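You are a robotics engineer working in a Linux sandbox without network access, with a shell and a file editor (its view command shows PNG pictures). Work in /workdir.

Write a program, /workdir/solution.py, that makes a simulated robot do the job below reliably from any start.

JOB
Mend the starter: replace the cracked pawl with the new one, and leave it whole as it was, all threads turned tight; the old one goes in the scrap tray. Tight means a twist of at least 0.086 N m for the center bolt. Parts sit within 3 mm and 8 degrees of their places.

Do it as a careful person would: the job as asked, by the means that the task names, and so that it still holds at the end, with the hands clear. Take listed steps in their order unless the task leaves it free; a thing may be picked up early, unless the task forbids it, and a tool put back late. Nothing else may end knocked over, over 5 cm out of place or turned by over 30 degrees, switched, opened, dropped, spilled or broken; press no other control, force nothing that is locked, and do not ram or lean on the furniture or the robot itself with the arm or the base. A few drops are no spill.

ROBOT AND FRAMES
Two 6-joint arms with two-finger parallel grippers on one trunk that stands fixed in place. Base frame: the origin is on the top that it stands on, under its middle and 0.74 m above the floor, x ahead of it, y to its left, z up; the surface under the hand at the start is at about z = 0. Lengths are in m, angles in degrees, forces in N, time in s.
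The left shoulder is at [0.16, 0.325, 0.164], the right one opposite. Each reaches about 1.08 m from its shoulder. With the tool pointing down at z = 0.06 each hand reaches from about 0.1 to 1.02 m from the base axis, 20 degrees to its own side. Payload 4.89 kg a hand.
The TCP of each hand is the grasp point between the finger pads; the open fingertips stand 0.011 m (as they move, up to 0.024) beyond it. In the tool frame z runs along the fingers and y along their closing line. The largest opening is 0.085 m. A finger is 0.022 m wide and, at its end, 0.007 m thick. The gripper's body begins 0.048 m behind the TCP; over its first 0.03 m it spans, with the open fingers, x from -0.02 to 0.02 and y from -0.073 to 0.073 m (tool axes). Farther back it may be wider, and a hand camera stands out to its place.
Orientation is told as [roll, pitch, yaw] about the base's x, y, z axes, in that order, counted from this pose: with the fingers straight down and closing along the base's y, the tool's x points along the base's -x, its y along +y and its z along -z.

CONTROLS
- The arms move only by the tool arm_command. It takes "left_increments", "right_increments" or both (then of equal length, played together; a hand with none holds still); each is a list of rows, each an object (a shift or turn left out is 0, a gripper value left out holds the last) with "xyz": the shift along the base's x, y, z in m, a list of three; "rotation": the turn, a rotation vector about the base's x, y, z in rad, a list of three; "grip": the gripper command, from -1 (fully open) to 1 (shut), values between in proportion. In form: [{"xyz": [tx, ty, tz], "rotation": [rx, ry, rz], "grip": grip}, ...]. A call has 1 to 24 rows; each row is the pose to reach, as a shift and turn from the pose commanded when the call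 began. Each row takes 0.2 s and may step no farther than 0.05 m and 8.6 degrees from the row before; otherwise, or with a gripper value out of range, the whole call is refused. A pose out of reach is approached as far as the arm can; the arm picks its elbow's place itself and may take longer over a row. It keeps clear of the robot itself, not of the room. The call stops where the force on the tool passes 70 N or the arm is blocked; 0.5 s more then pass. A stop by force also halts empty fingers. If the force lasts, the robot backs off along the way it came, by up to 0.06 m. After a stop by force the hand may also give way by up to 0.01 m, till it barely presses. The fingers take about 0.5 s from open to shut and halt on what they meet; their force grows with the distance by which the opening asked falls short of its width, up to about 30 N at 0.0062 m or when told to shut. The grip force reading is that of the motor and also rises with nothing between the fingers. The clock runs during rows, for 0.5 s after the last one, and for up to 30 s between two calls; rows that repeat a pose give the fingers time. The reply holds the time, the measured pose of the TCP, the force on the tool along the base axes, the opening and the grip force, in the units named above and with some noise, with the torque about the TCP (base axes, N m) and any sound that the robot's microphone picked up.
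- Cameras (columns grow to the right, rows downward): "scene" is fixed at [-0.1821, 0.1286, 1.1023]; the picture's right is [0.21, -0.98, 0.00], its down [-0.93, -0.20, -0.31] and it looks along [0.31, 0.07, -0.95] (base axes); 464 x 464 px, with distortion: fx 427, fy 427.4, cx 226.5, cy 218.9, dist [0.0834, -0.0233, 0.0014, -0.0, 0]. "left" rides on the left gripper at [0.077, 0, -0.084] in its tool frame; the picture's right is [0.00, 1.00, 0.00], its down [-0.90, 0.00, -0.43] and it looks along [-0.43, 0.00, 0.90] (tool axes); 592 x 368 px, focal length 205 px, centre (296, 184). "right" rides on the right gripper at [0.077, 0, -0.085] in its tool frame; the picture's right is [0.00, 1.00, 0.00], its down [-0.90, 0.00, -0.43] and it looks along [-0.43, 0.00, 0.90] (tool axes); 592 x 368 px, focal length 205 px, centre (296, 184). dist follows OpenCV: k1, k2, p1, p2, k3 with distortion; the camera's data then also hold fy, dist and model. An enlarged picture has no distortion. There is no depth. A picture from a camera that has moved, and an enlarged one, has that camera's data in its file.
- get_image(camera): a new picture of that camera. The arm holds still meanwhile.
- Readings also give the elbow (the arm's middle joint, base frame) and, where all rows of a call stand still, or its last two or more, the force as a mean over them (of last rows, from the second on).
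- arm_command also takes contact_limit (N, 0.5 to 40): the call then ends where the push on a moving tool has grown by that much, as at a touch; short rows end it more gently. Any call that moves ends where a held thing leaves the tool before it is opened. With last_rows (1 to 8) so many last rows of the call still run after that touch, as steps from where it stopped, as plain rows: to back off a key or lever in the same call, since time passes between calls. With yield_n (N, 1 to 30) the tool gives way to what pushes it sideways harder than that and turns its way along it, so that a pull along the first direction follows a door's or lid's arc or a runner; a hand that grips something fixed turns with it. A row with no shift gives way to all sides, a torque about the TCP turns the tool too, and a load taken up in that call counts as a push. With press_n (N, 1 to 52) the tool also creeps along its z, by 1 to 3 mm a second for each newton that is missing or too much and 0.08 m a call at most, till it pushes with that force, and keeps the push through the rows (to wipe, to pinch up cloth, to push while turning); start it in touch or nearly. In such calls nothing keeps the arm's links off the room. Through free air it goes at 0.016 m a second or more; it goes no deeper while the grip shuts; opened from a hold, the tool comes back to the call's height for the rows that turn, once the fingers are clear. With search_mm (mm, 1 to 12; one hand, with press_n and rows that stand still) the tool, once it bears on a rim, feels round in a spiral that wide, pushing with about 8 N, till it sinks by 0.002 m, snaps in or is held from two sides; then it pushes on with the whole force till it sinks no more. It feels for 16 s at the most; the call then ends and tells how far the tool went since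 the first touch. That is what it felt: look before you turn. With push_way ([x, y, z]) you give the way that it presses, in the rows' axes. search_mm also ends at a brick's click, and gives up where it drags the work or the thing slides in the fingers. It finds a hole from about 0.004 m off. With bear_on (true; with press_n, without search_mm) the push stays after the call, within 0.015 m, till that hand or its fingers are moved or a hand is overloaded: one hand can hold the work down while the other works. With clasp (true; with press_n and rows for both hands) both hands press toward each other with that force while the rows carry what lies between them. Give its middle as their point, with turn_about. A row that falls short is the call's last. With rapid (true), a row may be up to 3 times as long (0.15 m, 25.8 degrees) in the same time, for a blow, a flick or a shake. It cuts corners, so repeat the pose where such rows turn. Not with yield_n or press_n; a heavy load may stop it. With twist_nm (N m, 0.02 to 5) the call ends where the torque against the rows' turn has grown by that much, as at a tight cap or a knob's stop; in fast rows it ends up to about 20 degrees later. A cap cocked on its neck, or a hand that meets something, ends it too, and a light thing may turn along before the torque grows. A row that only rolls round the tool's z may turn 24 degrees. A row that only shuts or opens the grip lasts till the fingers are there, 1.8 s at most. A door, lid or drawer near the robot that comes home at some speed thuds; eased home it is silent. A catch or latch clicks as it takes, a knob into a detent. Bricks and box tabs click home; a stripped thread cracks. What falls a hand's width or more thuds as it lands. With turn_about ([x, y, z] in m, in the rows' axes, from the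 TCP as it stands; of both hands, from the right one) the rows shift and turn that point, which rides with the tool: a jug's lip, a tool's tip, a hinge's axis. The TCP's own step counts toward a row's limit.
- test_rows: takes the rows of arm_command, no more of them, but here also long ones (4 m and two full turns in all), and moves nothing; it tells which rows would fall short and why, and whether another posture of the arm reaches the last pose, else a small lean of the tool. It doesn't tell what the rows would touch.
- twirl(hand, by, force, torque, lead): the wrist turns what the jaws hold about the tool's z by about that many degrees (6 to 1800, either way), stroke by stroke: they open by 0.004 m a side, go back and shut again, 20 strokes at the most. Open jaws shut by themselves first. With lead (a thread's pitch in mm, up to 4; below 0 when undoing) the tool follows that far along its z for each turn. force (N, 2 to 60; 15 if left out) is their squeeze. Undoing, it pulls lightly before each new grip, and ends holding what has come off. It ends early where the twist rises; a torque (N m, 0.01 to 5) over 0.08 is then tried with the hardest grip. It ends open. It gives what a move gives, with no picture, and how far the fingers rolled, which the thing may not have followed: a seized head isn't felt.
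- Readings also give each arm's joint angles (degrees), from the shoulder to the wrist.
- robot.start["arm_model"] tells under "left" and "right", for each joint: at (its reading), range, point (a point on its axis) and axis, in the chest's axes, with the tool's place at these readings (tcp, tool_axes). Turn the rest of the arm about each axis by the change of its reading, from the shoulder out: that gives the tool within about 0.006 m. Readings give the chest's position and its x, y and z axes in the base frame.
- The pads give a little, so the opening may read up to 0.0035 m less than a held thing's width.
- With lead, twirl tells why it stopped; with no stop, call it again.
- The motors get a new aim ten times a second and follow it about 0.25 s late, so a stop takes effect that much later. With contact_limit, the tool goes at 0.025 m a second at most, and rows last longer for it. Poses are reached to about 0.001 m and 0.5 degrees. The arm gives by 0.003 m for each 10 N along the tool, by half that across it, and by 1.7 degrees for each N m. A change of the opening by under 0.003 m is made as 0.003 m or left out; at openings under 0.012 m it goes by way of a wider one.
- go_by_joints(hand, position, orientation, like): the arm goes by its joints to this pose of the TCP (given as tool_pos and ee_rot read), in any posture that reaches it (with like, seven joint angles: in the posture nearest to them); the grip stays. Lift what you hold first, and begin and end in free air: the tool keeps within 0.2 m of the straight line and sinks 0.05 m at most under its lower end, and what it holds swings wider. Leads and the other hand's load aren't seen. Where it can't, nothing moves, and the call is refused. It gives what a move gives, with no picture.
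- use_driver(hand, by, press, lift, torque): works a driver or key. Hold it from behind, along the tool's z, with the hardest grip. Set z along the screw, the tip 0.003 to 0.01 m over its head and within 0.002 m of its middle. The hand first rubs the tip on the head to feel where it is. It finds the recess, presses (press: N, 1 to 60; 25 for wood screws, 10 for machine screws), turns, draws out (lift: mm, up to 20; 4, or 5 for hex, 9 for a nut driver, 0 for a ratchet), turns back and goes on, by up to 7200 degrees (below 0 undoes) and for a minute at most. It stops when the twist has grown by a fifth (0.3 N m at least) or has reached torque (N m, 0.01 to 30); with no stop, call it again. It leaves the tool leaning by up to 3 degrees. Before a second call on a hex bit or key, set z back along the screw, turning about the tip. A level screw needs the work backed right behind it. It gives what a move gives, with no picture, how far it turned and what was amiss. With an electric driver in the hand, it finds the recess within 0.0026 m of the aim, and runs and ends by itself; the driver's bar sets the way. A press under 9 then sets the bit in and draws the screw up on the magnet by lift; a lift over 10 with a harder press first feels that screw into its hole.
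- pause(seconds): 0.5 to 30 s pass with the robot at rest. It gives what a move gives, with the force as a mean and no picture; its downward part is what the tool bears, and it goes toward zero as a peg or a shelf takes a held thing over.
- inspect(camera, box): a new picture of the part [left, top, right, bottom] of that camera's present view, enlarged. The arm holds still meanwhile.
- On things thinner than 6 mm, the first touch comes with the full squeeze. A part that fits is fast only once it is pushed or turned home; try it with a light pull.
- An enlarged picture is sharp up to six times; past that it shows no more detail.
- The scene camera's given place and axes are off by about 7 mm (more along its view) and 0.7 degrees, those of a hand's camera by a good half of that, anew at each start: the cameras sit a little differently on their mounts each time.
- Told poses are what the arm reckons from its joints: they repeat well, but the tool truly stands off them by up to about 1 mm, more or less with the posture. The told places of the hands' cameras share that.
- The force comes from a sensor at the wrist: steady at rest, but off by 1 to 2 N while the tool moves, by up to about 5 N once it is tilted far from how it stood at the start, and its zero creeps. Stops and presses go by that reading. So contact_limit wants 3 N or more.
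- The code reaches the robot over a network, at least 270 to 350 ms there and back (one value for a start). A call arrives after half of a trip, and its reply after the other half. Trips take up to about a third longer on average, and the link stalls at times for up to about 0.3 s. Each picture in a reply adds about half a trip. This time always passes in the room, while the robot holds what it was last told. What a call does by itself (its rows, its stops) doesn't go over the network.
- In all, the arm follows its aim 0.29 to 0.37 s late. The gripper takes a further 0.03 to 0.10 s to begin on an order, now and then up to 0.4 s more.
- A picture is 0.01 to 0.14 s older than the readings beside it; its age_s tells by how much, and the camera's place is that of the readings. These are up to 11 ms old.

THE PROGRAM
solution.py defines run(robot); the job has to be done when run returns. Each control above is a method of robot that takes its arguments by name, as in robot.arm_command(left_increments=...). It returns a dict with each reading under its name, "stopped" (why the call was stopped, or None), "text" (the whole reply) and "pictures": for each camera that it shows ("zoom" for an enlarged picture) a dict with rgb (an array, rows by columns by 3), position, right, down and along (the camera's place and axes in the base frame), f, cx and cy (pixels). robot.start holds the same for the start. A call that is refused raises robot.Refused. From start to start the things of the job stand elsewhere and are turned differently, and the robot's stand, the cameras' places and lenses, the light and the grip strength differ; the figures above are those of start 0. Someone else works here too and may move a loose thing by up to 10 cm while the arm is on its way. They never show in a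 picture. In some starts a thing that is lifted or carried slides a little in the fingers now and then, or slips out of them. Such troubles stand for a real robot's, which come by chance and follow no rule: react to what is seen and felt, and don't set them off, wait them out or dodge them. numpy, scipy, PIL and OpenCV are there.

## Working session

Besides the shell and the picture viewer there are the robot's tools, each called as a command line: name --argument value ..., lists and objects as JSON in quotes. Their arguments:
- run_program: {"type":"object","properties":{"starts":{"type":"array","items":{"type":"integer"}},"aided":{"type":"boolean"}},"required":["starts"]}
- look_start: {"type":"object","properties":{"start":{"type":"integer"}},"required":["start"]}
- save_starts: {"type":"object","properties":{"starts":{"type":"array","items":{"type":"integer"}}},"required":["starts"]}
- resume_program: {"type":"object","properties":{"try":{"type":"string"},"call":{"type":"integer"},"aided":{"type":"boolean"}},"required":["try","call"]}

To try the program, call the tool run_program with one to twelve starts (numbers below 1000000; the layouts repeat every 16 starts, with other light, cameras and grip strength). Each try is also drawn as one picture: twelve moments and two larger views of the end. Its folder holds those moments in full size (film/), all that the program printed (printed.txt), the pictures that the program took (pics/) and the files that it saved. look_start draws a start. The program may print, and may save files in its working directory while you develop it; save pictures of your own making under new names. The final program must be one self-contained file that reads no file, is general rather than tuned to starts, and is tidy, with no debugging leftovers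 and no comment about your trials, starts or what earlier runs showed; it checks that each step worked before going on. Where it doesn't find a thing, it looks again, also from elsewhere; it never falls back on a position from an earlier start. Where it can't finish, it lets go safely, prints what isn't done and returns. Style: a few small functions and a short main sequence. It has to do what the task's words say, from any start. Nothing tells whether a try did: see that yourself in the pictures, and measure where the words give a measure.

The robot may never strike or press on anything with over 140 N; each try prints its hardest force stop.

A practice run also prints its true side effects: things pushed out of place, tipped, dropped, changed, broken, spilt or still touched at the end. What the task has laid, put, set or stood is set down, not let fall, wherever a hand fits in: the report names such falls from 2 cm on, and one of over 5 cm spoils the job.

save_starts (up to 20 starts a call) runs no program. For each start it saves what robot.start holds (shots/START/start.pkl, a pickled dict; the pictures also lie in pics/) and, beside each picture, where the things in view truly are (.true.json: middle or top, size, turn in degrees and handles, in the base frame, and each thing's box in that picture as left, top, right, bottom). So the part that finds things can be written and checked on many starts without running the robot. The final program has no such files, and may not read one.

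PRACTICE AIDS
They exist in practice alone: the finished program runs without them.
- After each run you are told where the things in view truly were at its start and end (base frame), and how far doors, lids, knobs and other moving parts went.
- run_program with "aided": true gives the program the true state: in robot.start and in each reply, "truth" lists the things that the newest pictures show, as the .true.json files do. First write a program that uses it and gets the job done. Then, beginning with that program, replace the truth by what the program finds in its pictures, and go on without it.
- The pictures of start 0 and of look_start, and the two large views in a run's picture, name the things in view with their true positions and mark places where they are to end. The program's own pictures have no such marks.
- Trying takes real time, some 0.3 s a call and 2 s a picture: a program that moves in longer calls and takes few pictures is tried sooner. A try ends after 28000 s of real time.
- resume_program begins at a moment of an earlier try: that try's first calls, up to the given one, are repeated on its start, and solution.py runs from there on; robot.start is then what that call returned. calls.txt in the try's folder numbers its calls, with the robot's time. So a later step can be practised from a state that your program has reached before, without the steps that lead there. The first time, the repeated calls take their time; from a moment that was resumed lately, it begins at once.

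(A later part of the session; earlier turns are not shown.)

View /workdir/m_scene.png

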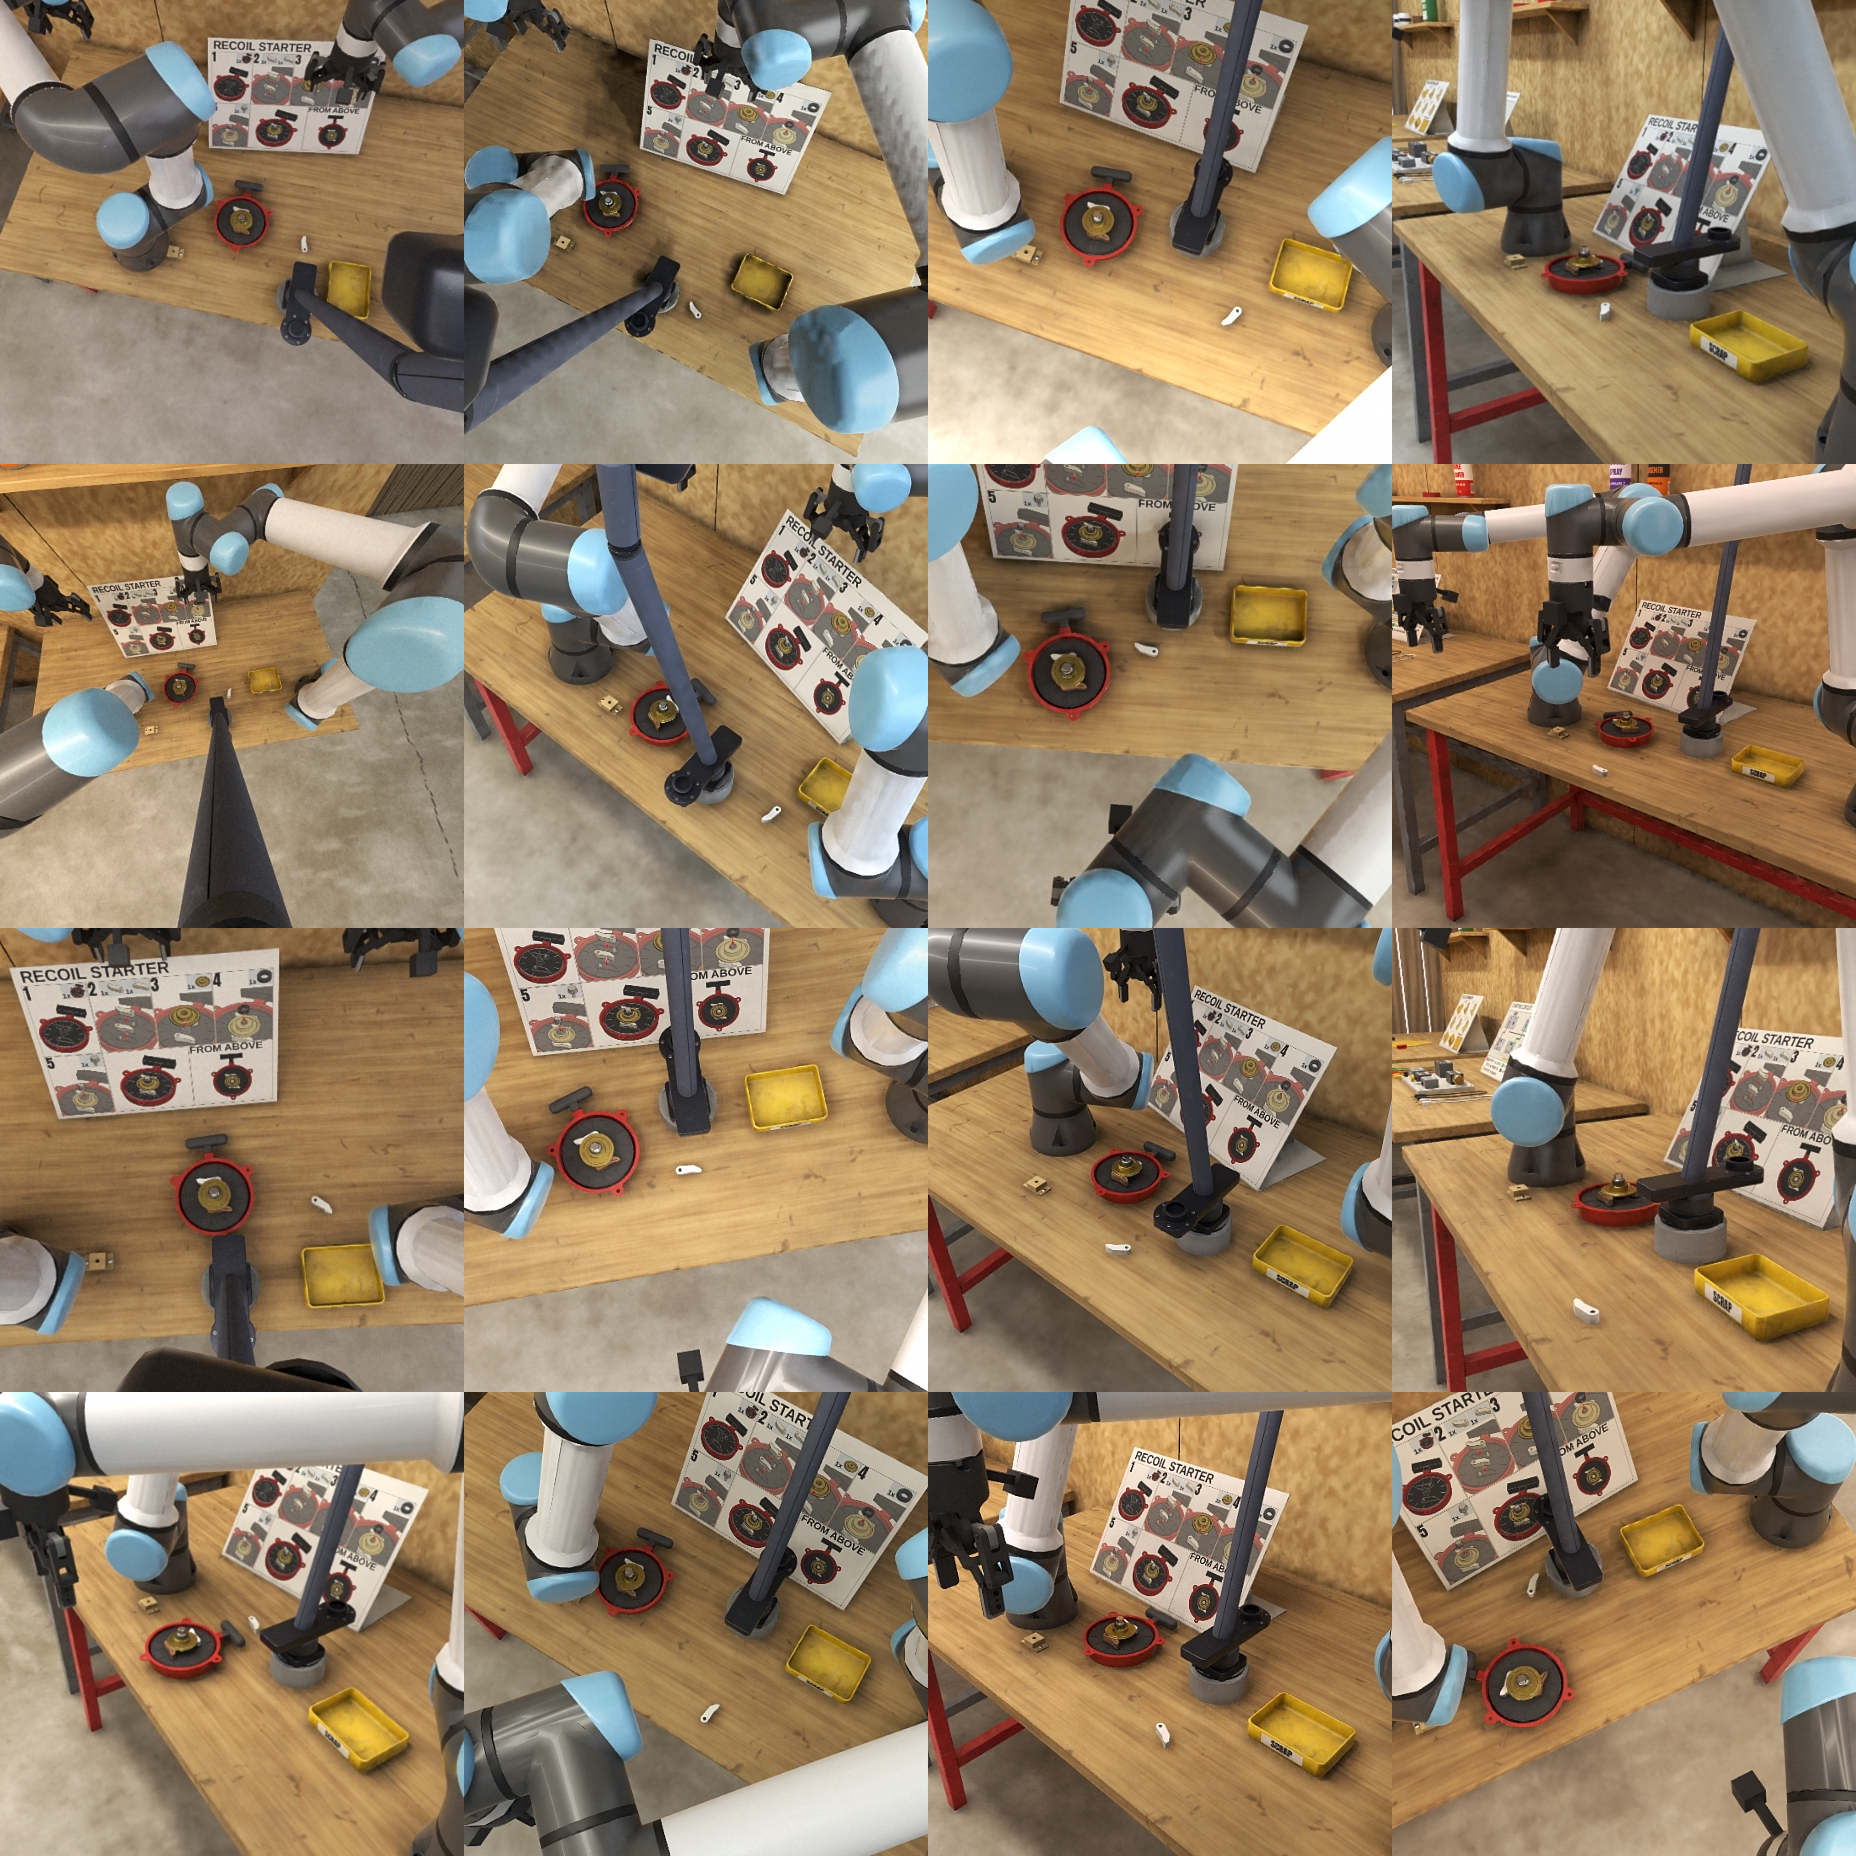

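```bash
cd /workdir; cat > solution.py <<'E'
import numpy as np, json
def run(robot):
    for t in robot.start.get('truth',[]): print(t)
    r=robot.inspect(camera='scene',box=[5,10,285,200]); print(r['text']); print({k:(v if k!='rgb' else v.shape) for k,v in r['pictures']['zoom'].items()})
    r=robot.inspect(camera='scene',box=[5,10,145,150])
    r=robot.inspect(camera='scene',box=[140,20,280,160])
    r=robot.inspect(camera='scene',box=[40,90,160,200])
    r=robot.inspect(camera='scene',box=[160,90,280,200])
    r=robot.inspect(camera='scene',box=[160,200,270,310])
    r=robot.inspect(camera='scene',box=[65,300,135,370])
    r=robot.inspect(camera='scene',box=[285,240,355,310])
    r=robot.inspect(camera='scene',box=[180,280,290,464])
    r=robot.get_image(camera='left'); print(r.keys()); print(r['text'])
    r=robot.inspect(camera='left',box=[200,100,300,200]);print({k:(v if k!='rgb' else v.shape) for k,v in r['pictures']['zoom'].items()})
    r=robot.inspect(camera='left',box=[0,0,592,368]);print({k:(v if k!='rgb' else v.shape) for k,v in r['pictures']['zoom'].items()})
    r=robot.inspect(camera='left',box=[0,0,200,100]);print({k:(v if k!='rgb' else v.shape) for k,v in r['pictures']['zoom'].items()})
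    r=robot.arm_command(left_increments=[{'xyz':[0,0,0.01]}]); print(r.keys(), r['pictures'].keys()); print(r['text'])
    print([a for a in dir(robot) if not a.startswith('_')])
E
```

```text
(no output)
```

run_program --starts '[8]' --aided true

```text
start 8: the program ran to its end; ended at 8 s after 14 calls; force stops 0; side effects: none; picture: runs/002_start8/film.png
truly, at the start (base frame, m): recoil starter middle [0.173, 0.022, 0.027], turned -84.0 degrees; new pawl middle [0.136, -0.173, 0.006], turned -123.0 degrees; starter pawl middle [0.182, 0.029, 0.032], turned 96.0 degrees; friction plate middle [0.157, 0.021, 0.044], turned -84.0 degrees; spacer washer middle [0.157, 0.021, 0.054], turned -84.0 degrees; center bolt middle [0.157, 0.021, 0.053], turned -84.0 degrees; cracked pawl middle [0.132, 0.013, 0.032], turned -84.0 degrees; scrap top [0.009, -0.192, 0.004], turned -89.0 degrees; recoil starter leaflet middle [0.432, 0.106, 0.133], turned -88.0 degrees
truly, at the end (base frame, m): recoil starter middle [0.173, 0.022, 0.027], turned -84.0 degrees; new pawl middle [0.136, -0.173, 0.006], turned -123.0 degrees; starter pawl middle [0.182, 0.029, 0.032], turned 96.0 degrees; friction plate middle [0.157, 0.021, 0.044], turned -84.0 degrees; spacer washer middle [0.157, 0.021, 0.054], turned -84.0 degrees; center bolt middle [0.157, 0.021, 0.053], turned -84.0 degrees; cracked pawl middle [0.132, 0.013, 0.032], turned -84.0 degrees; scrap top [0.009, -0.192, 0.004], turned -89.0 degrees; recoil starter leaflet middle [0.432, 0.106, 0.133], turned -88.0 degrees
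ame': 'recoil starter leaflet', 'centre': [0.432, 0.106, 0.133], 'size': [0.42, 0.193, 0.265], 'yaw': -88.0, 'tilt': 0, 'foot_top_z': [0.0, 0.265]}
1.67 times; it has an f, cx and cy of its own
{'position': array([-0.0684,  0.0021,  1.0229]), 'right': array([-0.0312, -0.9995,  0.    ]), 'down': array([-0.9484,  0.0296, -0.3156]), 'along': array([ 0.3155, -0.0099, -0.9489]), 'f': 947.7, 'cx': 366.1, 'cy': 404.5, 'age_s': 0.045, 'rgb': (464, 464, 3)}
dict_keys(['stopped', 'text', 'taken', 'truth', 'pictures'])
taken
{'position': array([0.3817, 0.1203, 0.4026]), 'right': array([ 2.1e-03,  1.0e+00, -3.0e-04]), 'down': array([ 0.9026, -0.0017,  0.4304]), 'along': array([ 0.4304, -0.0011, -0.9026]), 'f': 753.3, 'cx': 465.3, 'cy': 309.1, 'age_s': 0.048, 'rgb': (368, 592, 3)}
{'position': array([0.3817, 0.1203, 0.4026]), 'right': array([ 2.1e-03,  1.0e+00, -3.0e-04]), 'down': array([ 0.9026, -0.0017,  0.4304]), 'along': array([ 0.4304, -0.0011, -0.9026]), 'f': 204.7, 'cx': 296.0, 'cy': 184.0, 'age_s': 0.046, 'rgb': (368, 592, 3)}
{'position': array([0.3817, 0.1203, 0.4026]), 'right': array([ 2.1e-03,  1.0e+00, -3.0e-04]), 'down': array([ 0.9026, -0.0017,  0.4304]), 'along': array([ 0.4304, -0.0011, -0.9026]), 'f': 605.9, 'cx': 876.2, 'cy': 544.6, 'age_s': 0.035, 'rgb': (368, 592, 3)}
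dict_keys(['stopped', 'text', 'clock', 'left_tool_pos', 'left_ee_rot', 'left_force', 'left_torque', 'left_gripper_width', 'left_grip_force', 'left_joint angles', 'left_elbow', 'right_tool_pos', 'right_ee_rot', 'right_force', 'right_torque', 'right_gripper_width', 'right_grip_force', 'right_joint angles', 'right_elbow', "left joints allow a turn about the tool's z of", 'chest position', 'chest axes', 'truth', 'pictures']) dict_keys([])
clock: 7.8
left_tool_pos: [0.4593, 0.1204, 0.3284]
left_ee_rot: [0.0, 0.0, 0.0]
left_force: [0.4, -0.3, -0.1]
left_torque: [0.05, 0.07, 0.01]
left_gripper_width: 0.0852
left_grip_force: 0.2
left_joint angles: [21.3, -1.5, 0.0, 94.2, 92.7, 90.0, 21.3]
left_elbow: [0.0472, 0.4169, 0.5891]
right_tool_pos: [0.4077, -0.2442, 0.3439]
right_ee_rot: [0.0, 0.0, -0.1]
right_force: [0.1, 0.1, 0.0]
right_torque: [-0.01, 0.01, 0.0]
right_gripper_width: 0.0852
right_grip_force: 0.1
right_joint angles: [6.7, -17.2, 0.0, 104.9, 87.6, 90.0, 6.8]
right_elbow: [-0.0658, -0.4279, 0.57]
left joints allow a turn about the tool's z of: [190.0, -150.0]
chest position: [-0.0002, -0.0002, 0.164]
chest axes: [[1.0, 0.0, 0.0], [0.0, 1.0, 0.0], [0.0, 0.0, 1.0]]
['Refused', 'start']
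```

```bash
cd /workdir; ls runs/002_start8 runs/002_start8/pics; cat runs/002_start8/calls.txt; cat > mont.py <<'E'
import sys,cv2,numpy as np
# usage: mont.py out cols scale files...
out=sys.argv[1]; cols=int(sys.argv[2]); sc=float(sys.argv[3]); fs=sys.argv[4:]
ims=[]
for f in fs:
    im=cv2.imread(f); im=cv2.resize(im,None,fx=sc,fy=sc,interpolation=cv2.INTER_CUBIC if sc>1 else cv2.INTER_AREA)
    cv2.putText(im,'/'.join(f.split('/')[-3:]).replace('pics/',''),(4,14),0,0.45,(0,255,0),1); ims.append(im)
h=max(i.shape[0] for i in ims); w=max(i.shape[1] for i in ims)
rows=(len(ims)+cols-1)//cols
m=np.zeros((rows*h,cols*w,3),np.uint8)
for k,i in enumerate(ims):
    m[k//cols*h:k//cols*h+i.shape[0],k%cols*w:k%cols*w+i.shape[1]]=i
cv2.imwrite(out,m)
E
python3 mont.py m.png 3 1.3 $(ls runs/002_start8/pics/*zoom*.png | head -9)
```

```text
runs/002_start8:
calls.txt
film
film.png
pics
printed.txt
solution.py

runs/002_start8/pics:
000_left.json
000_left.png
000_right.json
000_right.png
000_scene.json
000_scene.png
001_zoom.json
001_zoom.png
002_zoom.json
002_zoom.png
003_zoom.json
003_zoom.png
004_zoom.json
004_zoom.png
005_zoom.json
005_zoom.png
006_zoom.json
006_zoom.png
007_zoom.json
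007_zoom.png
008_zoom.json
008_zoom.png
009_zoom.json
009_zoom.png
010_left.json
010_left.png
011_zoom.json
011_zoom.png
013_zoom.json
013_zoom.png
014_zoom.json
014_zoom.png
1 0.2 s inspect
2 0.7 s inspect
3 1.2 s inspect
4 1.7 s inspect
5 2.2 s inspect
6 2.8 s inspect
7 3.3 s inspect
8 3.8 s inspect
9 4.3 s inspect
10 4.8 s get_image
11 5.4 s inspect
12 5.9 s inspect
13 6.4 s inspect
14 7.8 s arm_command
```

View /workdir/m.png

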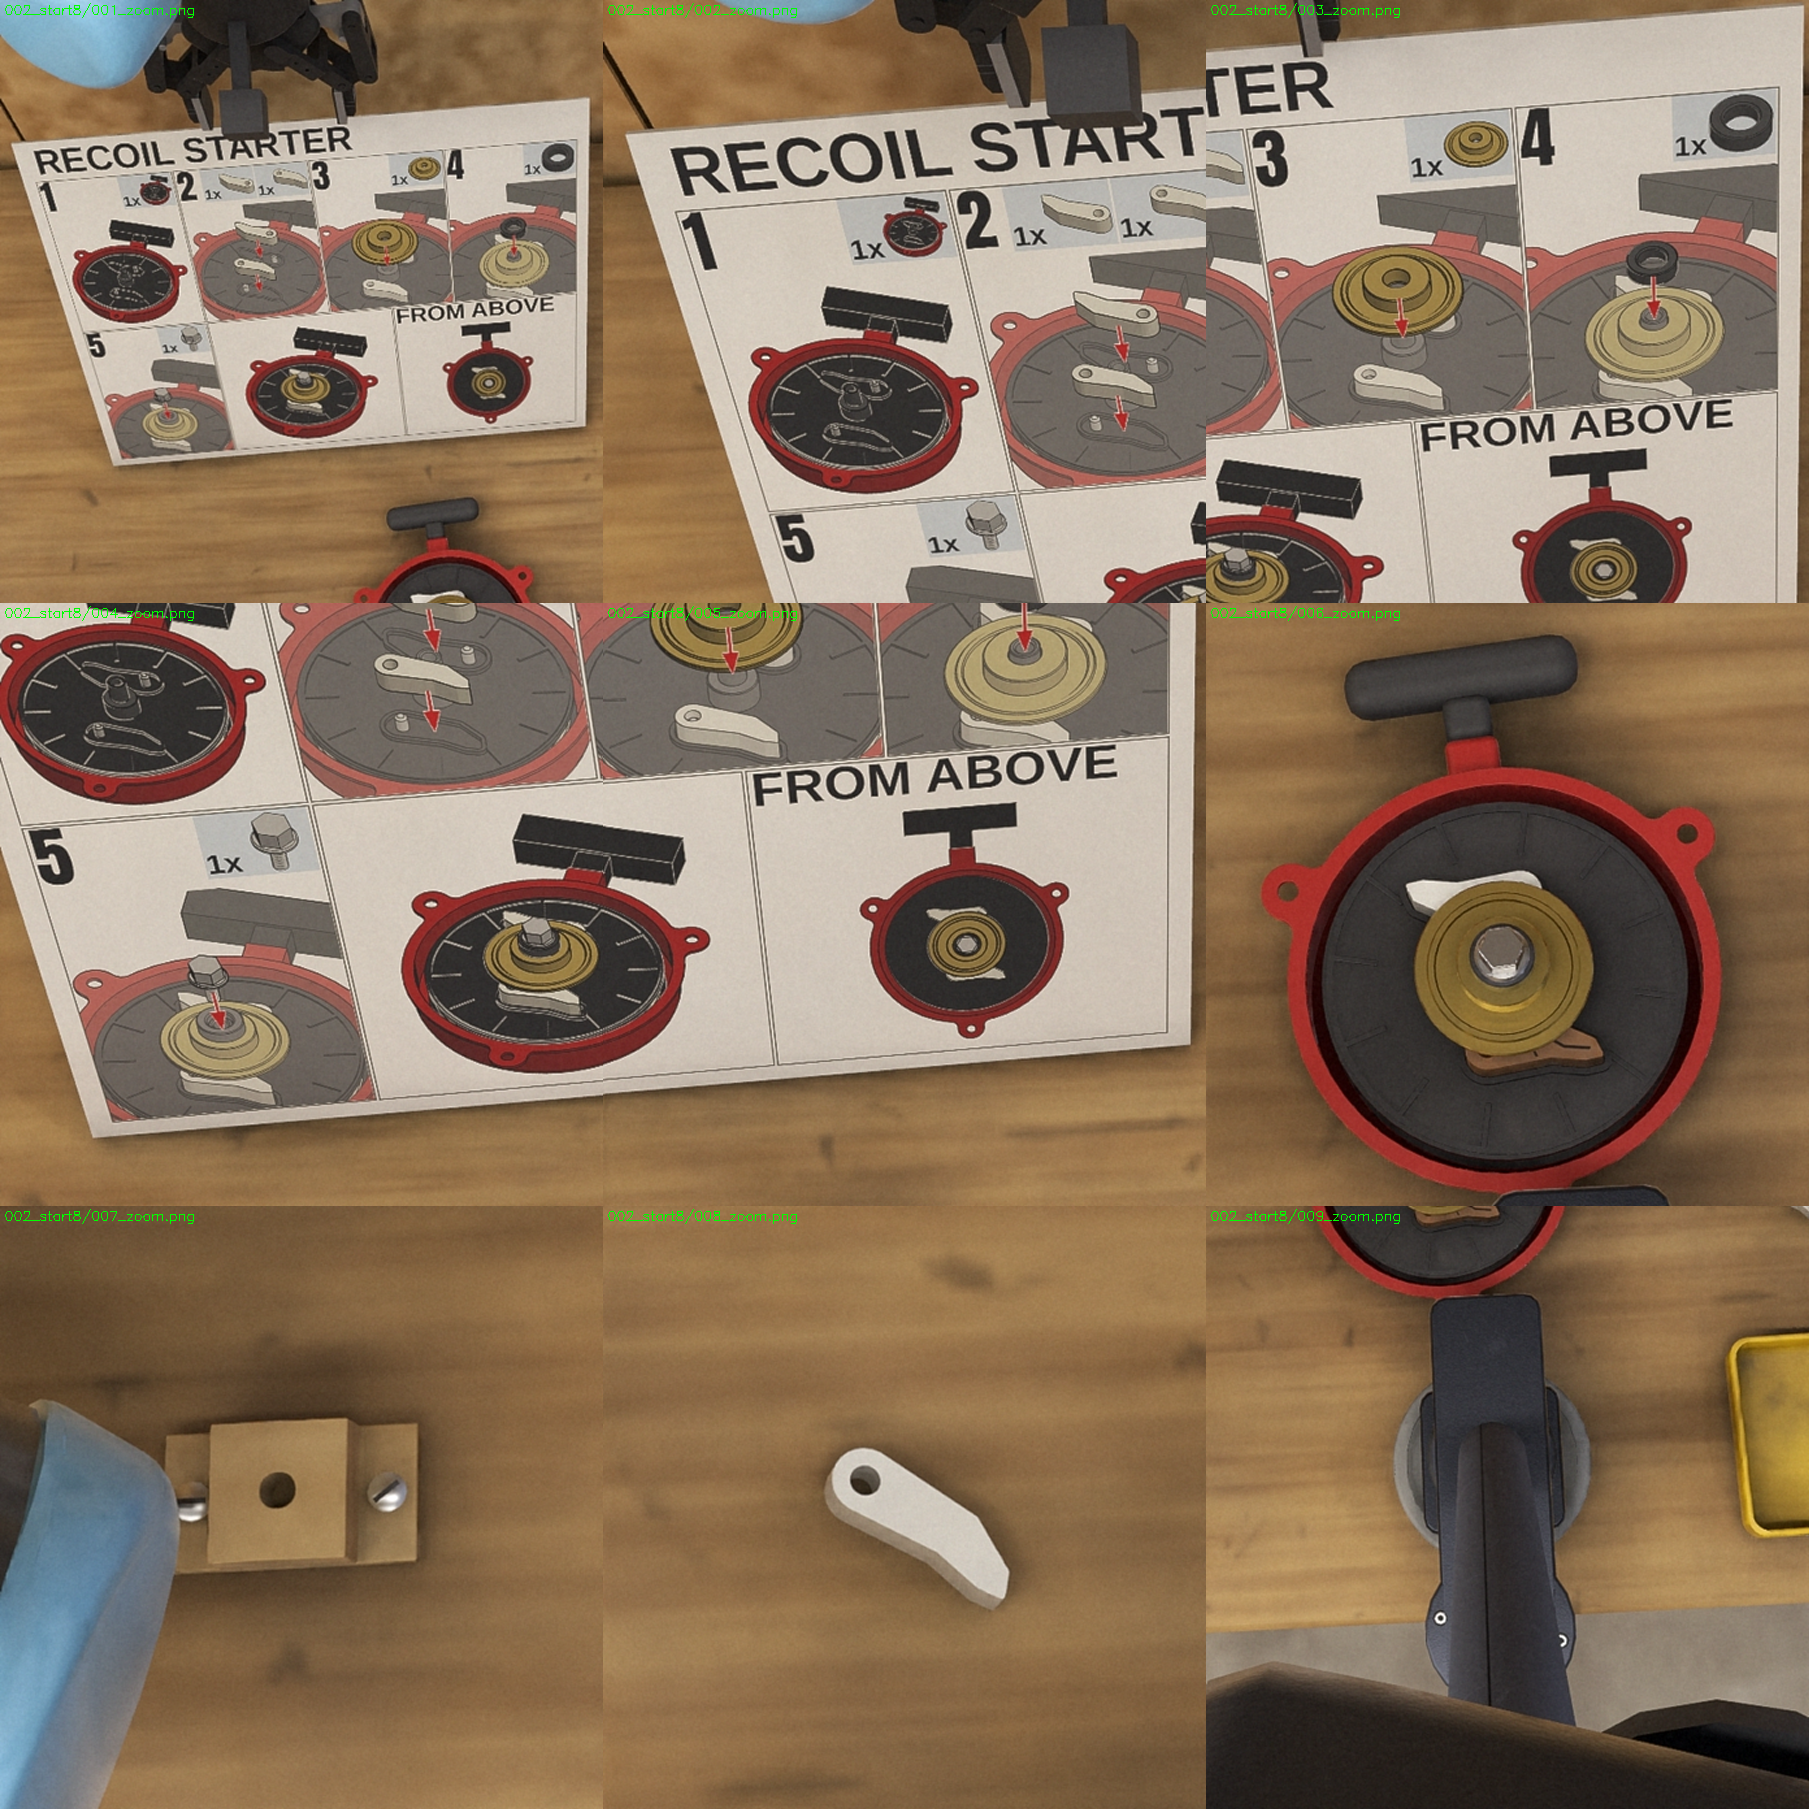

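```bash
cd /workdir; cat > lib0.py <<'E'
import numpy as np, cv2, json
from scipy.spatial.transform import Rotation as Rot
DOWN=np.diag([-1.,1,-1])
def down(yaw): return Rot.from_euler('z',yaw,degrees=True).as_matrix()@DOWN
class Arm:
    def __init__(s,robot,side):
        s.robot=robot; s.side=side; s.r=robot.start
        if side+'_tool_pos' not in s.r: s.r=robot.pause(seconds=0.5)
    def get(s,k): return np.array(s.r[s.side+'_'+k])
    @property
    def pos(s): return s.get('tool_pos')
    @property
    def R(s): return Rot.from_euler('xyz',s.get('ee_rot'),degrees=True).as_matrix()@DOWN
    @property
    def yaw(s): return s.get('ee_rot')[2]
    def show(s,tag=''):
        print(tag,'t',s.r['clock'],s.pos,s.get('ee_rot'),'F',s.get('force'),'T',s.get('torque'),'w',s.get('gripper_width'),'gf',s.get('grip_force'),'q',s.get('joint angles'),'STOP',s.r['stopped'])
        extra=[l for l in s.r['text'].split('\n') if not l.startswith(('left_','right_','chest','clock')) and 'allow a turn' not in l]
        if extra: print('    >>',extra)
    def cmd(s,rows,**k):
        s.r=s.robot.arm_command(**{s.side+'_increments':rows},**k); return s.r
    def rows(s,pos,yaw=None,step=0.04,grip=None,R=None):
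        d=np.array(pos)-s.pos
        if R is None: R=s.R if yaw is None else down(yaw)
        rv=Rot.from_matrix(R@s.R.T).as_rotvec()
        if yaw is None and R is None: rv=rv*0
        n=int(max(1,np.ceil(np.linalg.norm(d)/step),np.ceil(np.degrees(np.linalg.norm(rv))/8.3)))
        rows=[{'xyz':list(d*i/n),'rotation':list(rv*i/n)} for i in range(1,n+1)]
        if grip is not None:
            for r in rows: r['grip']=grip
        return rows
    def move(s,pos,yaw=None,step=0.04,grip=None,R=None,**k):
        while True:
            rows=s.rows(pos,yaw,step,grip,R)
            s.cmd(rows[:24],**k)
            if len(rows)<=24 or s.r['stopped']: return s.r
    def grip(s,width):
        g=float(np.clip(1-2*width/0.085,-1,1)); return s.cmd([{'grip':g}])
    def zoom(s,p,half):
        c=s.pos+s.R@np.array([0.077,0,-0.084]); q=s.R.T@(np.array(p)-c)
        x,y,z=q[1],q@np.array([-0.903,0,-0.43]),q@np.array([-0.43,0,0.903])
        u,v=296+204.7*x/z,184+204.7*y/z; h=max(204.7*half/z,30.7); w=h*592/368
        u=np.clip(u,w,592-w); v=np.clip(v,h,368-h)
        return s.robot.inspect(camera=s.side,box=[float(u-w),float(v-h),float(u+w),float(v+h)])['pictures']['zoom']
def truth(r,name):
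    for t in r.get('truth',[]):
        if t['name']==name: return t
E
cat > e1.py <<'E'
def run(robot):
    a=Arm(robot,'left')
    b=np.array(truth(robot.start,'center bolt')['centre'])
    a.move([b[0]+0.05,b[1]+0.1,0.33],0); a.show()
    for yaw,z in [(0,0.2),(-90,0.2),(-90,0.12),(-90,0.085),(-135,0.085),(-180,0.085),(-180,0.12)]:
        rows=a.rows([b[0],b[1],z],yaw)
        print(robot.test_rows(left_increments=rows)['text'])
        a.move([b[0],b[1],z],yaw); a.show()
        if z==0.2: robot.get_image(camera='left')
        a.zoom([b[0],b[1],0.045],0.035)
    r=robot.get_image(camera='left'); print(r['truth'])
E
cat lib0.py e1.py > solution.py
```

```text
(no output)
```

run_program --starts '[8]' --aided true

```text
start 8: the program ran to its end; ended at 24 s after 25 calls; force stops 0; side effects: none; picture: runs/003_start8/film.png
truly, at the start (base frame, m): recoil starter middle [0.173, 0.022, 0.027], turned -84.0 degrees; new pawl middle [0.136, -0.173, 0.006], turned -123.0 degrees; starter pawl middle [0.182, 0.029, 0.032], turned 96.0 degrees; friction plate middle [0.157, 0.021, 0.044], turned -84.0 degrees; spacer washer middle [0.157, 0.021, 0.054], turned -84.0 degrees; center bolt middle [0.157, 0.021, 0.053], turned -84.0 degrees; cracked pawl middle [0.132, 0.013, 0.032], turned -84.0 degrees; scrap top [0.009, -0.192, 0.004], turned -89.0 degrees; recoil starter leaflet middle [0.432, 0.106, 0.133], turned -88.0 degrees
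truly, at the end (base frame, m): recoil starter middle [0.173, 0.022, 0.027], turned -84.0 degrees; new pawl middle [0.136, -0.173, 0.006], turned -123.0 degrees; starter pawl middle [0.182, 0.029, 0.032], turned 96.0 degrees; friction plate middle [0.157, 0.021, 0.044], turned -84.0 degrees; spacer washer middle [0.157, 0.021, 0.054], turned -84.0 degrees; center bolt middle [0.157, 0.021, 0.053], turned -84.0 degrees; cracked pawl middle [0.132, 0.013, 0.032], turned -84.0 degrees; scrap top [0.009, -0.192, 0.004], turned -89.0 degrees; recoil starter leaflet middle [0.432, 0.106, 0.133], turned -88.0 degrees; scrap tray middle [0.009, -0.192, 0.015], turned -89.0 degrees
h
 t 9.1 [0.1573 0.0203 0.2001] [ -0.1   0.  -89.9] F [ 0.4 -0.1 -0.6] T [0.01 0.07 0.  ] w 0.0852 gf 0.0 q [ 57.3 -10.5   0.  121.3 110.8  89.9 -32.7] STOP None
every row is in reach
 t 12.1 [0.1574 0.0212 0.1206] [ -0.1   0.  -89.8] F [0.3 0.2 0.3] T [-0.05  0.04  0.03] w 0.0852 gf 0.2 q [ 57.2  -4.4   0.  129.4 124.9  89.9 -32.7] STOP None
every row is in reach
 t 14.2 [0.1566 0.0212 0.0848] [ -0.1   0.1 -90.3] F [ 0.5 -0.2  0.3] T [0.   0.08 0.03] w 0.0852 gf 0.1 q [ 57.3  -0.4   0.  132.4 131.8  89.9 -33. ] STOP None
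every row is in reach
 t 17.2 [0.1573 0.0209 0.0848] [  -0.2    0.  -134.9] F [-0.1  0.1 -0.2] T [ 0.   -0.01  0.03] w 0.0852 gf 0.0 q [ 57.2  -0.4   0.  132.3 131.8  89.9 -77.7] STOP None
every row is in reach
 t 20.2 [0.1569 0.021  0.0854] [3.000e-01 1.000e-01 1.798e+02] F [ 0.7 -0.1  0.3] T [0.02 0.11 0.02] w 0.0852 gf 0.0 q [  57.2   -0.7    0.   132.6  132.3   89.9 -122.9] STOP None
every row is in reach
 t 22.3 [0.1568 0.0211 0.1198] [  0.    0.2 180. ] F [ 0.1  0.4 -0.4] T [-0.05  0.02  0.04] w 0.0852 gf 0.1 q [  57.4   -4.4    0.   129.6  125.3   90.1 -122.7] STOP None
[{'name': 'recoil starter', 'centre': [0.173, 0.022, 0.027], 'size': [0.151, 0.203, 0.054], 'yaw': -84.0, 'tilt': 0, 'foot_top_z': [0.0, 0.054]}, {'name': 'new pawl', 'centre': [0.136, -0.173, 0.006], 'size': [0.044, 0.016, 0.012], 'yaw': -123.0, 'tilt': 0, 'foot_top_z': [0.0, 0.012]}, {'name': 'starter pawl', 'centre': [0.182, 0.029, 0.032], 'size': [0.044, 0.016, 0.012], 'yaw': 96.0, 'tilt': 0, 'foot_top_z': [0.026, 0.038]}, {'name': 'friction plate', 'centre': [0.157, 0.021, 0.044], 'size': [0.058, 0.058, 0.012], 'yaw': -84.0, 'tilt': 0, 'foot_top_z': [0.038, 0.05]}, {'name': 'spacer washer', 'centre': [0.157, 0.021, 0.054], 'size': [0.021, 0.021, 0.008], 'yaw': -84.0, 'tilt': 0, 'foot_top_z': [0.05, 0.057]}, {'name': 'center bolt', 'centre': [0.157, 0.021, 0.053], 'size': [0.018, 0.018, 0.028], 'yaw': -84.0, 'tilt': 0, 'foot_top_z': [0.039, 0.067]}, {'name': 'cracked pawl', 'centre': [0.132, 0.013, 0.032], 'size': [0.044, 0.016, 0.012], 'yaw': -84.0, 'tilt': 0, 'foot_top_z': [0.026, 0.038]}, {'name': 'scrap', 'top': [0.009, -0.192, 0.004], 'size': [0.124, 0.094], 'yaw': -89.0}, {'name': 'recoil starter leaflet', 'centre': [0.432, 0.106, 0.133], 'size': [0.42, 0.193, 0.265], 'yaw': -88.0, 'tilt':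 0, 'foot_top_z': [0.0, 0.265]}, {'name': 'scrap tray', 'centre': [0.009, -0.192, 0.015], 'size': [0.13, 0.1, 0.03], 'yaw': -89.0, 'tilt': 0, 'foot_top_z': [0.0, 0.03]}]
```

```bash
cd /workdir; head -8 runs/003_start8/printed.txt; python3 mont.py m.png 3 1.0 $(ls runs/003_start8/pics/*.png | tail -n +4 | head -9)
```

```text
 t 2.2 [0.207  0.1214 0.3301] [ 0.  -0.1  0. ] F [ 0.4  0.  -0.1] T [0.   0.09 0.03] w 0.0852 gf 0.2 q [ 40.1 -26.1   0.  112.3  86.3  90.1  40.1] STOP None
every row is in reach
 t 4.6 [0.1565 0.0212 0.1993] [0.2 0.  0. ] F [0.2 0.3 0.1] T [-0.04  0.04  0.03] w 0.0852 gf 0.1 q [ 57.4 -10.5   0.  121.4 110.8  90.1  57.4] STOP None
every row is in reach
 t 9.1 [0.1573 0.0203 0.2001] [ -0.1   0.  -89.9] F [ 0.4 -0.1 -0.6] T [0.01 0.07 0.  ] w 0.0852 gf 0.0 q [ 57.3 -10.5   0.  121.3 110.8  89.9 -32.7] STOP None
every row is in reach
 t 12.1 [0.1574 0.0212 0.1206] [ -0.1   0.  -89.8] F [0.3 0.2 0.3] T [-0.05  0.04  0.03] w 0.0852 gf 0.2 q [ 57.2  -4.4   0.  129.4 124.9  89.9 -32.7] STOP None
every row is in reach
```

View /workdir/m.png

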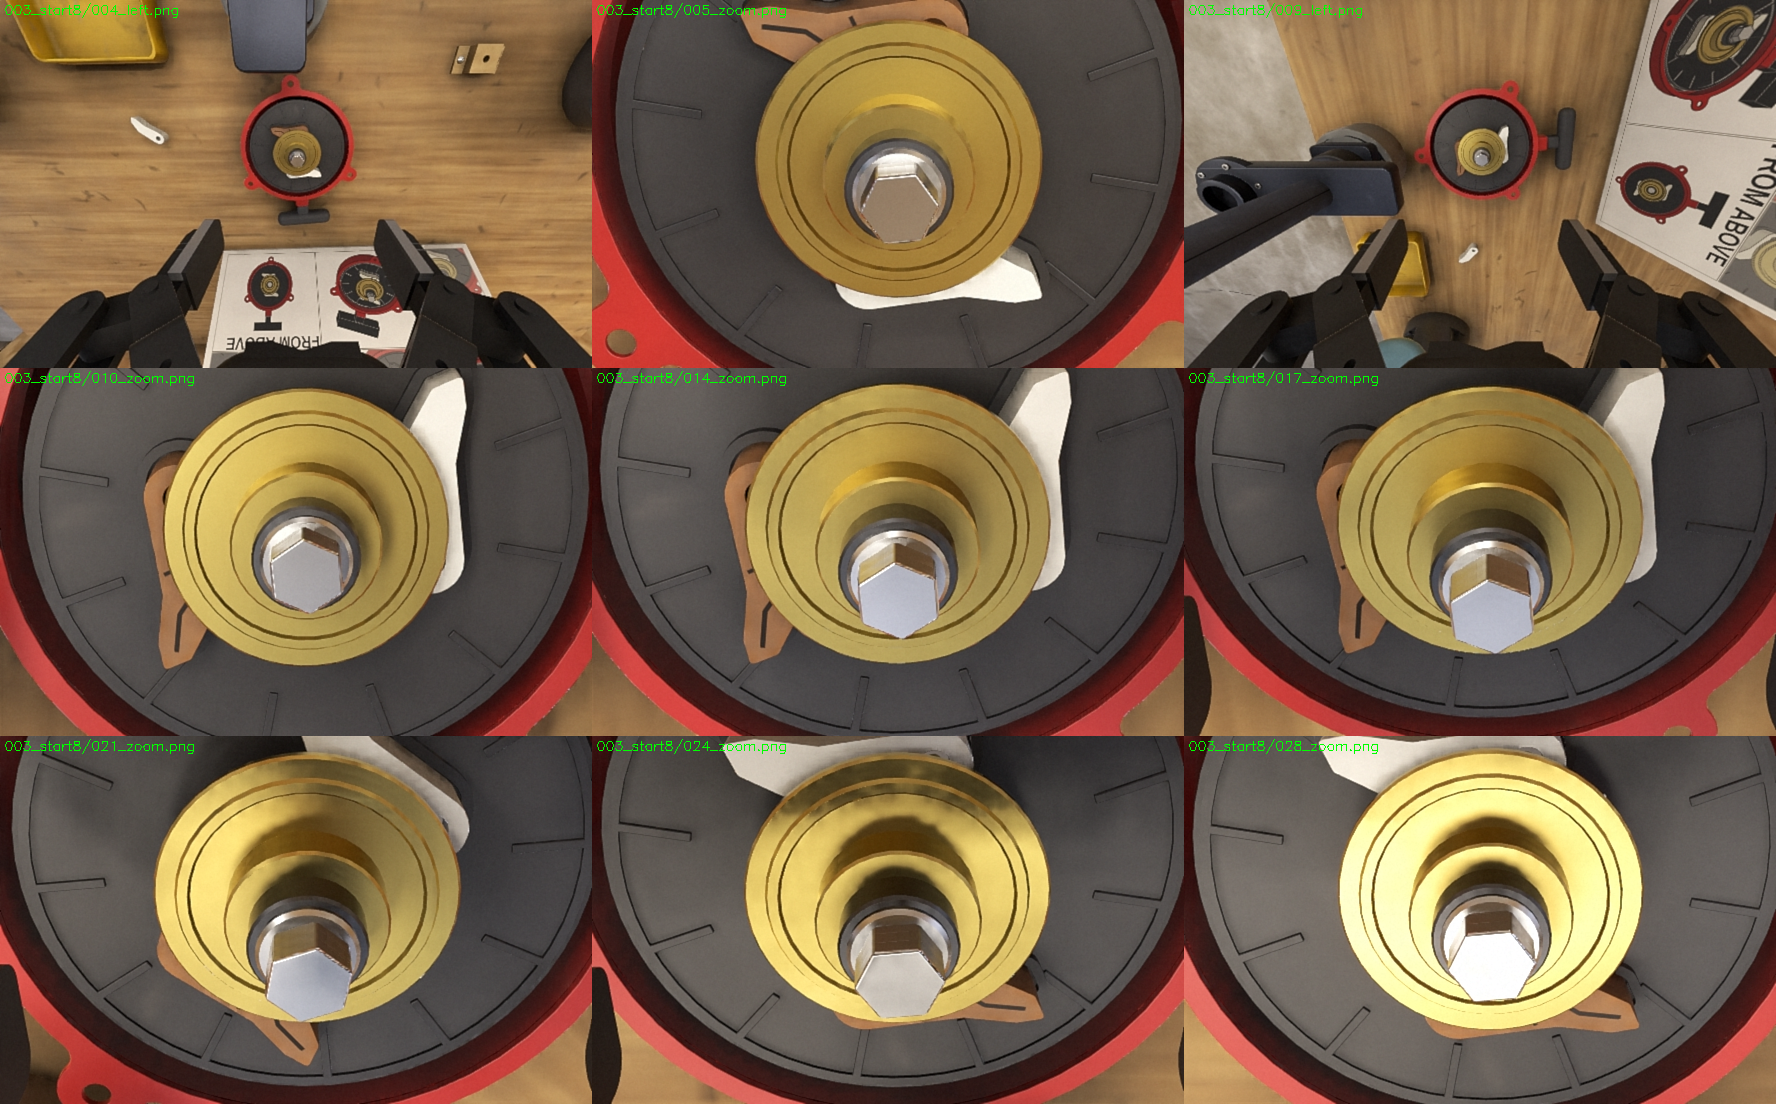

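```bash
cd /workdir; cat > e1.py <<'E'
def tr(r,*names):
    for n in names:
        t=truth(r,n)
        if t: print('     ',n,t['centre'],t['yaw'],t['tilt'],t['foot_top_z'])
def run(robot):
    a=Arm(robot,'left')
    b=np.array(truth(robot.start,'center bolt')['centre'])
    a.move([b[0]+0.05,b[1]+0.1,0.33],0)
    a.move([0.2,0.18,0.15],-84)
    a.move([0.2,0.18,0.04],-84)
    for w in (0.085,0.06,0.03,0.013,0):
        a.grip(w); a.show('w')
        a.move([0.2,0.18,0.0],-84,step=0.002,contact_limit=4); a.show('touch')
        a.r=robot.pause(seconds=0.5); a.show('pause')
        a.move([0.2,0.18,0.032],-84)
    a.move([0.2,0.18,0.12],-84,grip=0.3)
    a.move([b[0],b[1],0.12],-84)
    a.move([b[0],b[1],0.085],-84); a.move([b[0],b[1],0.085],-84); a.show()
    a.zoom([b[0],b[1],0.06],0.03)
    a.cmd([{'grip':1}]); a.show('shut')
    a.zoom([b[0],b[1],0.06],0.03)
    for i in range(4):
        a.r=robot.twirl(hand='left',by=-720,lead=-1.25,force=30); a.show('twirl'); tr(a.r,'center bolt','recoil starter')
        a.zoom([b[0],b[1],0.06],0.03)
        if a.get('grip_force')>5: break
E
cat lib0.py e1.py > solution.py
```

```text
(no output)
```

run_program --starts '[8]' --aided true

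```text
start 8: the program ran to its end; ended at 244 s after 38 calls; force stops 0; side effects: rs bolt is still touched; picture: runs/004_start8/film.png
truly, at the start (base frame, m): recoil starter middle [0.173, 0.022, 0.027], turned -84.0 degrees; new pawl middle [0.136, -0.173, 0.006], turned -123.0 degrees; starter pawl middle [0.182, 0.029, 0.032], turned 96.0 degrees; friction plate middle [0.157, 0.021, 0.044], turned -84.0 degrees; spacer washer middle [0.157, 0.021, 0.054], turned -84.0 degrees; center bolt middle [0.157, 0.021, 0.053], turned -84.0 degrees; cracked pawl middle [0.132, 0.013, 0.032], turned -84.0 degrees; scrap top [0.009, -0.192, 0.004], turned -89.0 degrees; recoil starter leaflet middle [0.432, 0.106, 0.133], turned -88.0 degrees
truly, at the end (base frame, m): recoil starter middle [0.173, 0.023, 0.027], turned -83.0 degrees; new pawl middle [0.136, -0.173, 0.006], turned -123.0 degrees; starter pawl middle [0.181, 0.03, 0.032], turned 97.0 degrees; friction plate middle [0.156, 0.021, 0.044], turned -83.0 degrees; spacer washer middle [0.156, 0.021, 0.054], turned -83.0 degrees; center bolt middle [0.157, 0.021, 0.065], turned 95.0 degrees; cracked pawl middle [0.131, 0.013, 0.032], turned -83.0 degrees; scrap top [0.009, -0.192, 0.004], turned -89.0 degrees; scrap tray middle [0.009, -0.192, 0.015], turned -89.0 degrees; recoil starter leaflet middle [0.432, 0.106, 0.133], turned -88.0 degrees
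30.7 q [ 31.  -14.6   0.  155.  140.5  90.1 -53.3] STOP None
touch t 37.5 [0.2001 0.1793 0.0239] [  0.1   0.  -84.3] F [0.2 0.1 1.1] T [-0.03  0.01  0.02] w 0.0 gf 31.3 q [ 31.1 -12.5   0.  155.5 143.1  90.1 -53.1] STOP stopped in row 7 (left hand): the force on the tool changed by as much as was asked; the commanded pose now lies on the row's line, as far along as the tool got
    >> ["stopped in row 7 (left hand): the force on the tool changed by as much as was asked; the commanded pose now lies on the row's line, as far along as the tool got"]
pause t 38.9 [0.2    0.1793 0.0239] [  0.1   0.  -84.3] F [0.  0.3 0.6] T [-0.03  0.01  0.02] w 0.0 gf 30.4 q [ 31.1 -12.5   0.  155.5 143.2  90.1 -53.1] STOP None
 t 46.0 [0.1576 0.0207 0.0854] [ -0.2  -0.1 -84.3] F [0.2 0.  0.4] T [0.   0.03 0.02] w 0.0299 gf 0.0 q [ 57.1  -0.5   0.  132.3 131.9  89.8 -27.2] STOP None
shut t 47.9 [0.1573 0.0208 0.0853] [  0.2  -0.2 -84.3] F [-0.4  0.   0.5] T [-0.02  0.12  0.01] w 0.0128 gf 42.8 q [ 57.3  -0.5   0.  132.5 132.2  90.1 -26.9] STOP None
twirl t 101.5 [0.1576 0.0196 0.0875] [ 0.1 -0.2 95.2] F [ 0.   0.  -0.1] T [0.01 0.02 0.01] w 0.0196 gf 0.1 q [ 57.3  -0.5   0.  131.9 131.1  90.  152.6] STOP None
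    >> ['fingers rolled: -720.0', 'strokes: 5']
      center bolt [0.157, 0.021, 0.055] -85.0 0 [0.041, 0.069]
      recoil starter [0.174, 0.023, 0.027] -83.0 0 [0.0, 0.054]
twirl t 163.1 [0.1574 0.0206 0.0901] [ 0.5  0.4 94.9] F [ 0.2  0.1 -0.2] T [0.01 0.03 0.03] w 0.0196 gf 0.1 q [ 56.8  -1.2   0.  132.2 131.1  89.3 151.8] STOP None
    >> ['fingers rolled: -720.0', 'strokes: 5']
      center bolt [0.157, 0.021, 0.057] -85.0 0 [0.043, 0.071]
      recoil starter [0.174, 0.023, 0.027] -83.0 0 [0.0, 0.054]
twirl t 224.8 [0.1561 0.0216 0.0925] [ 0.2  0.7 95. ] F [ 0.2 -0.2 -0.5] T [0.05 0.04 0.01] w 0.0196 gf 0.1 q [ 57.   -1.8   0.  132.4 131.2  89.5 152. ] STOP None
    >> ['fingers rolled: -720.0', 'strokes: 5']
      center bolt [0.156, 0.021, 0.059] -85.0 0 [0.045, 0.073]
      recoil starter [0.173, 0.023, 0.027] -83.0 0 [0.0, 0.054]
twirl t 243.1 [0.1566 0.0214 0.0978] [ 0.2  0.6 94.9] F [ 0.3  0.3 -0.3] T [-0.03  0.04  0.02] w 0.0128 gf 43.4 q [ 57.   -2.3   0.  131.9 130.   89.5 151.9] STOP it has come off its thread and is still held
    >> ['fingers rolled: -180.0', 'strokes: 2', 'stopped: it has come off its thread and is still held']
      center bolt [0.157, 0.021, 0.065] 95.0 1 [0.051, 0.079]
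      recoil starter [0.173, 0.023, 0.027] -83.0 0 [0.0, 0.054]
```

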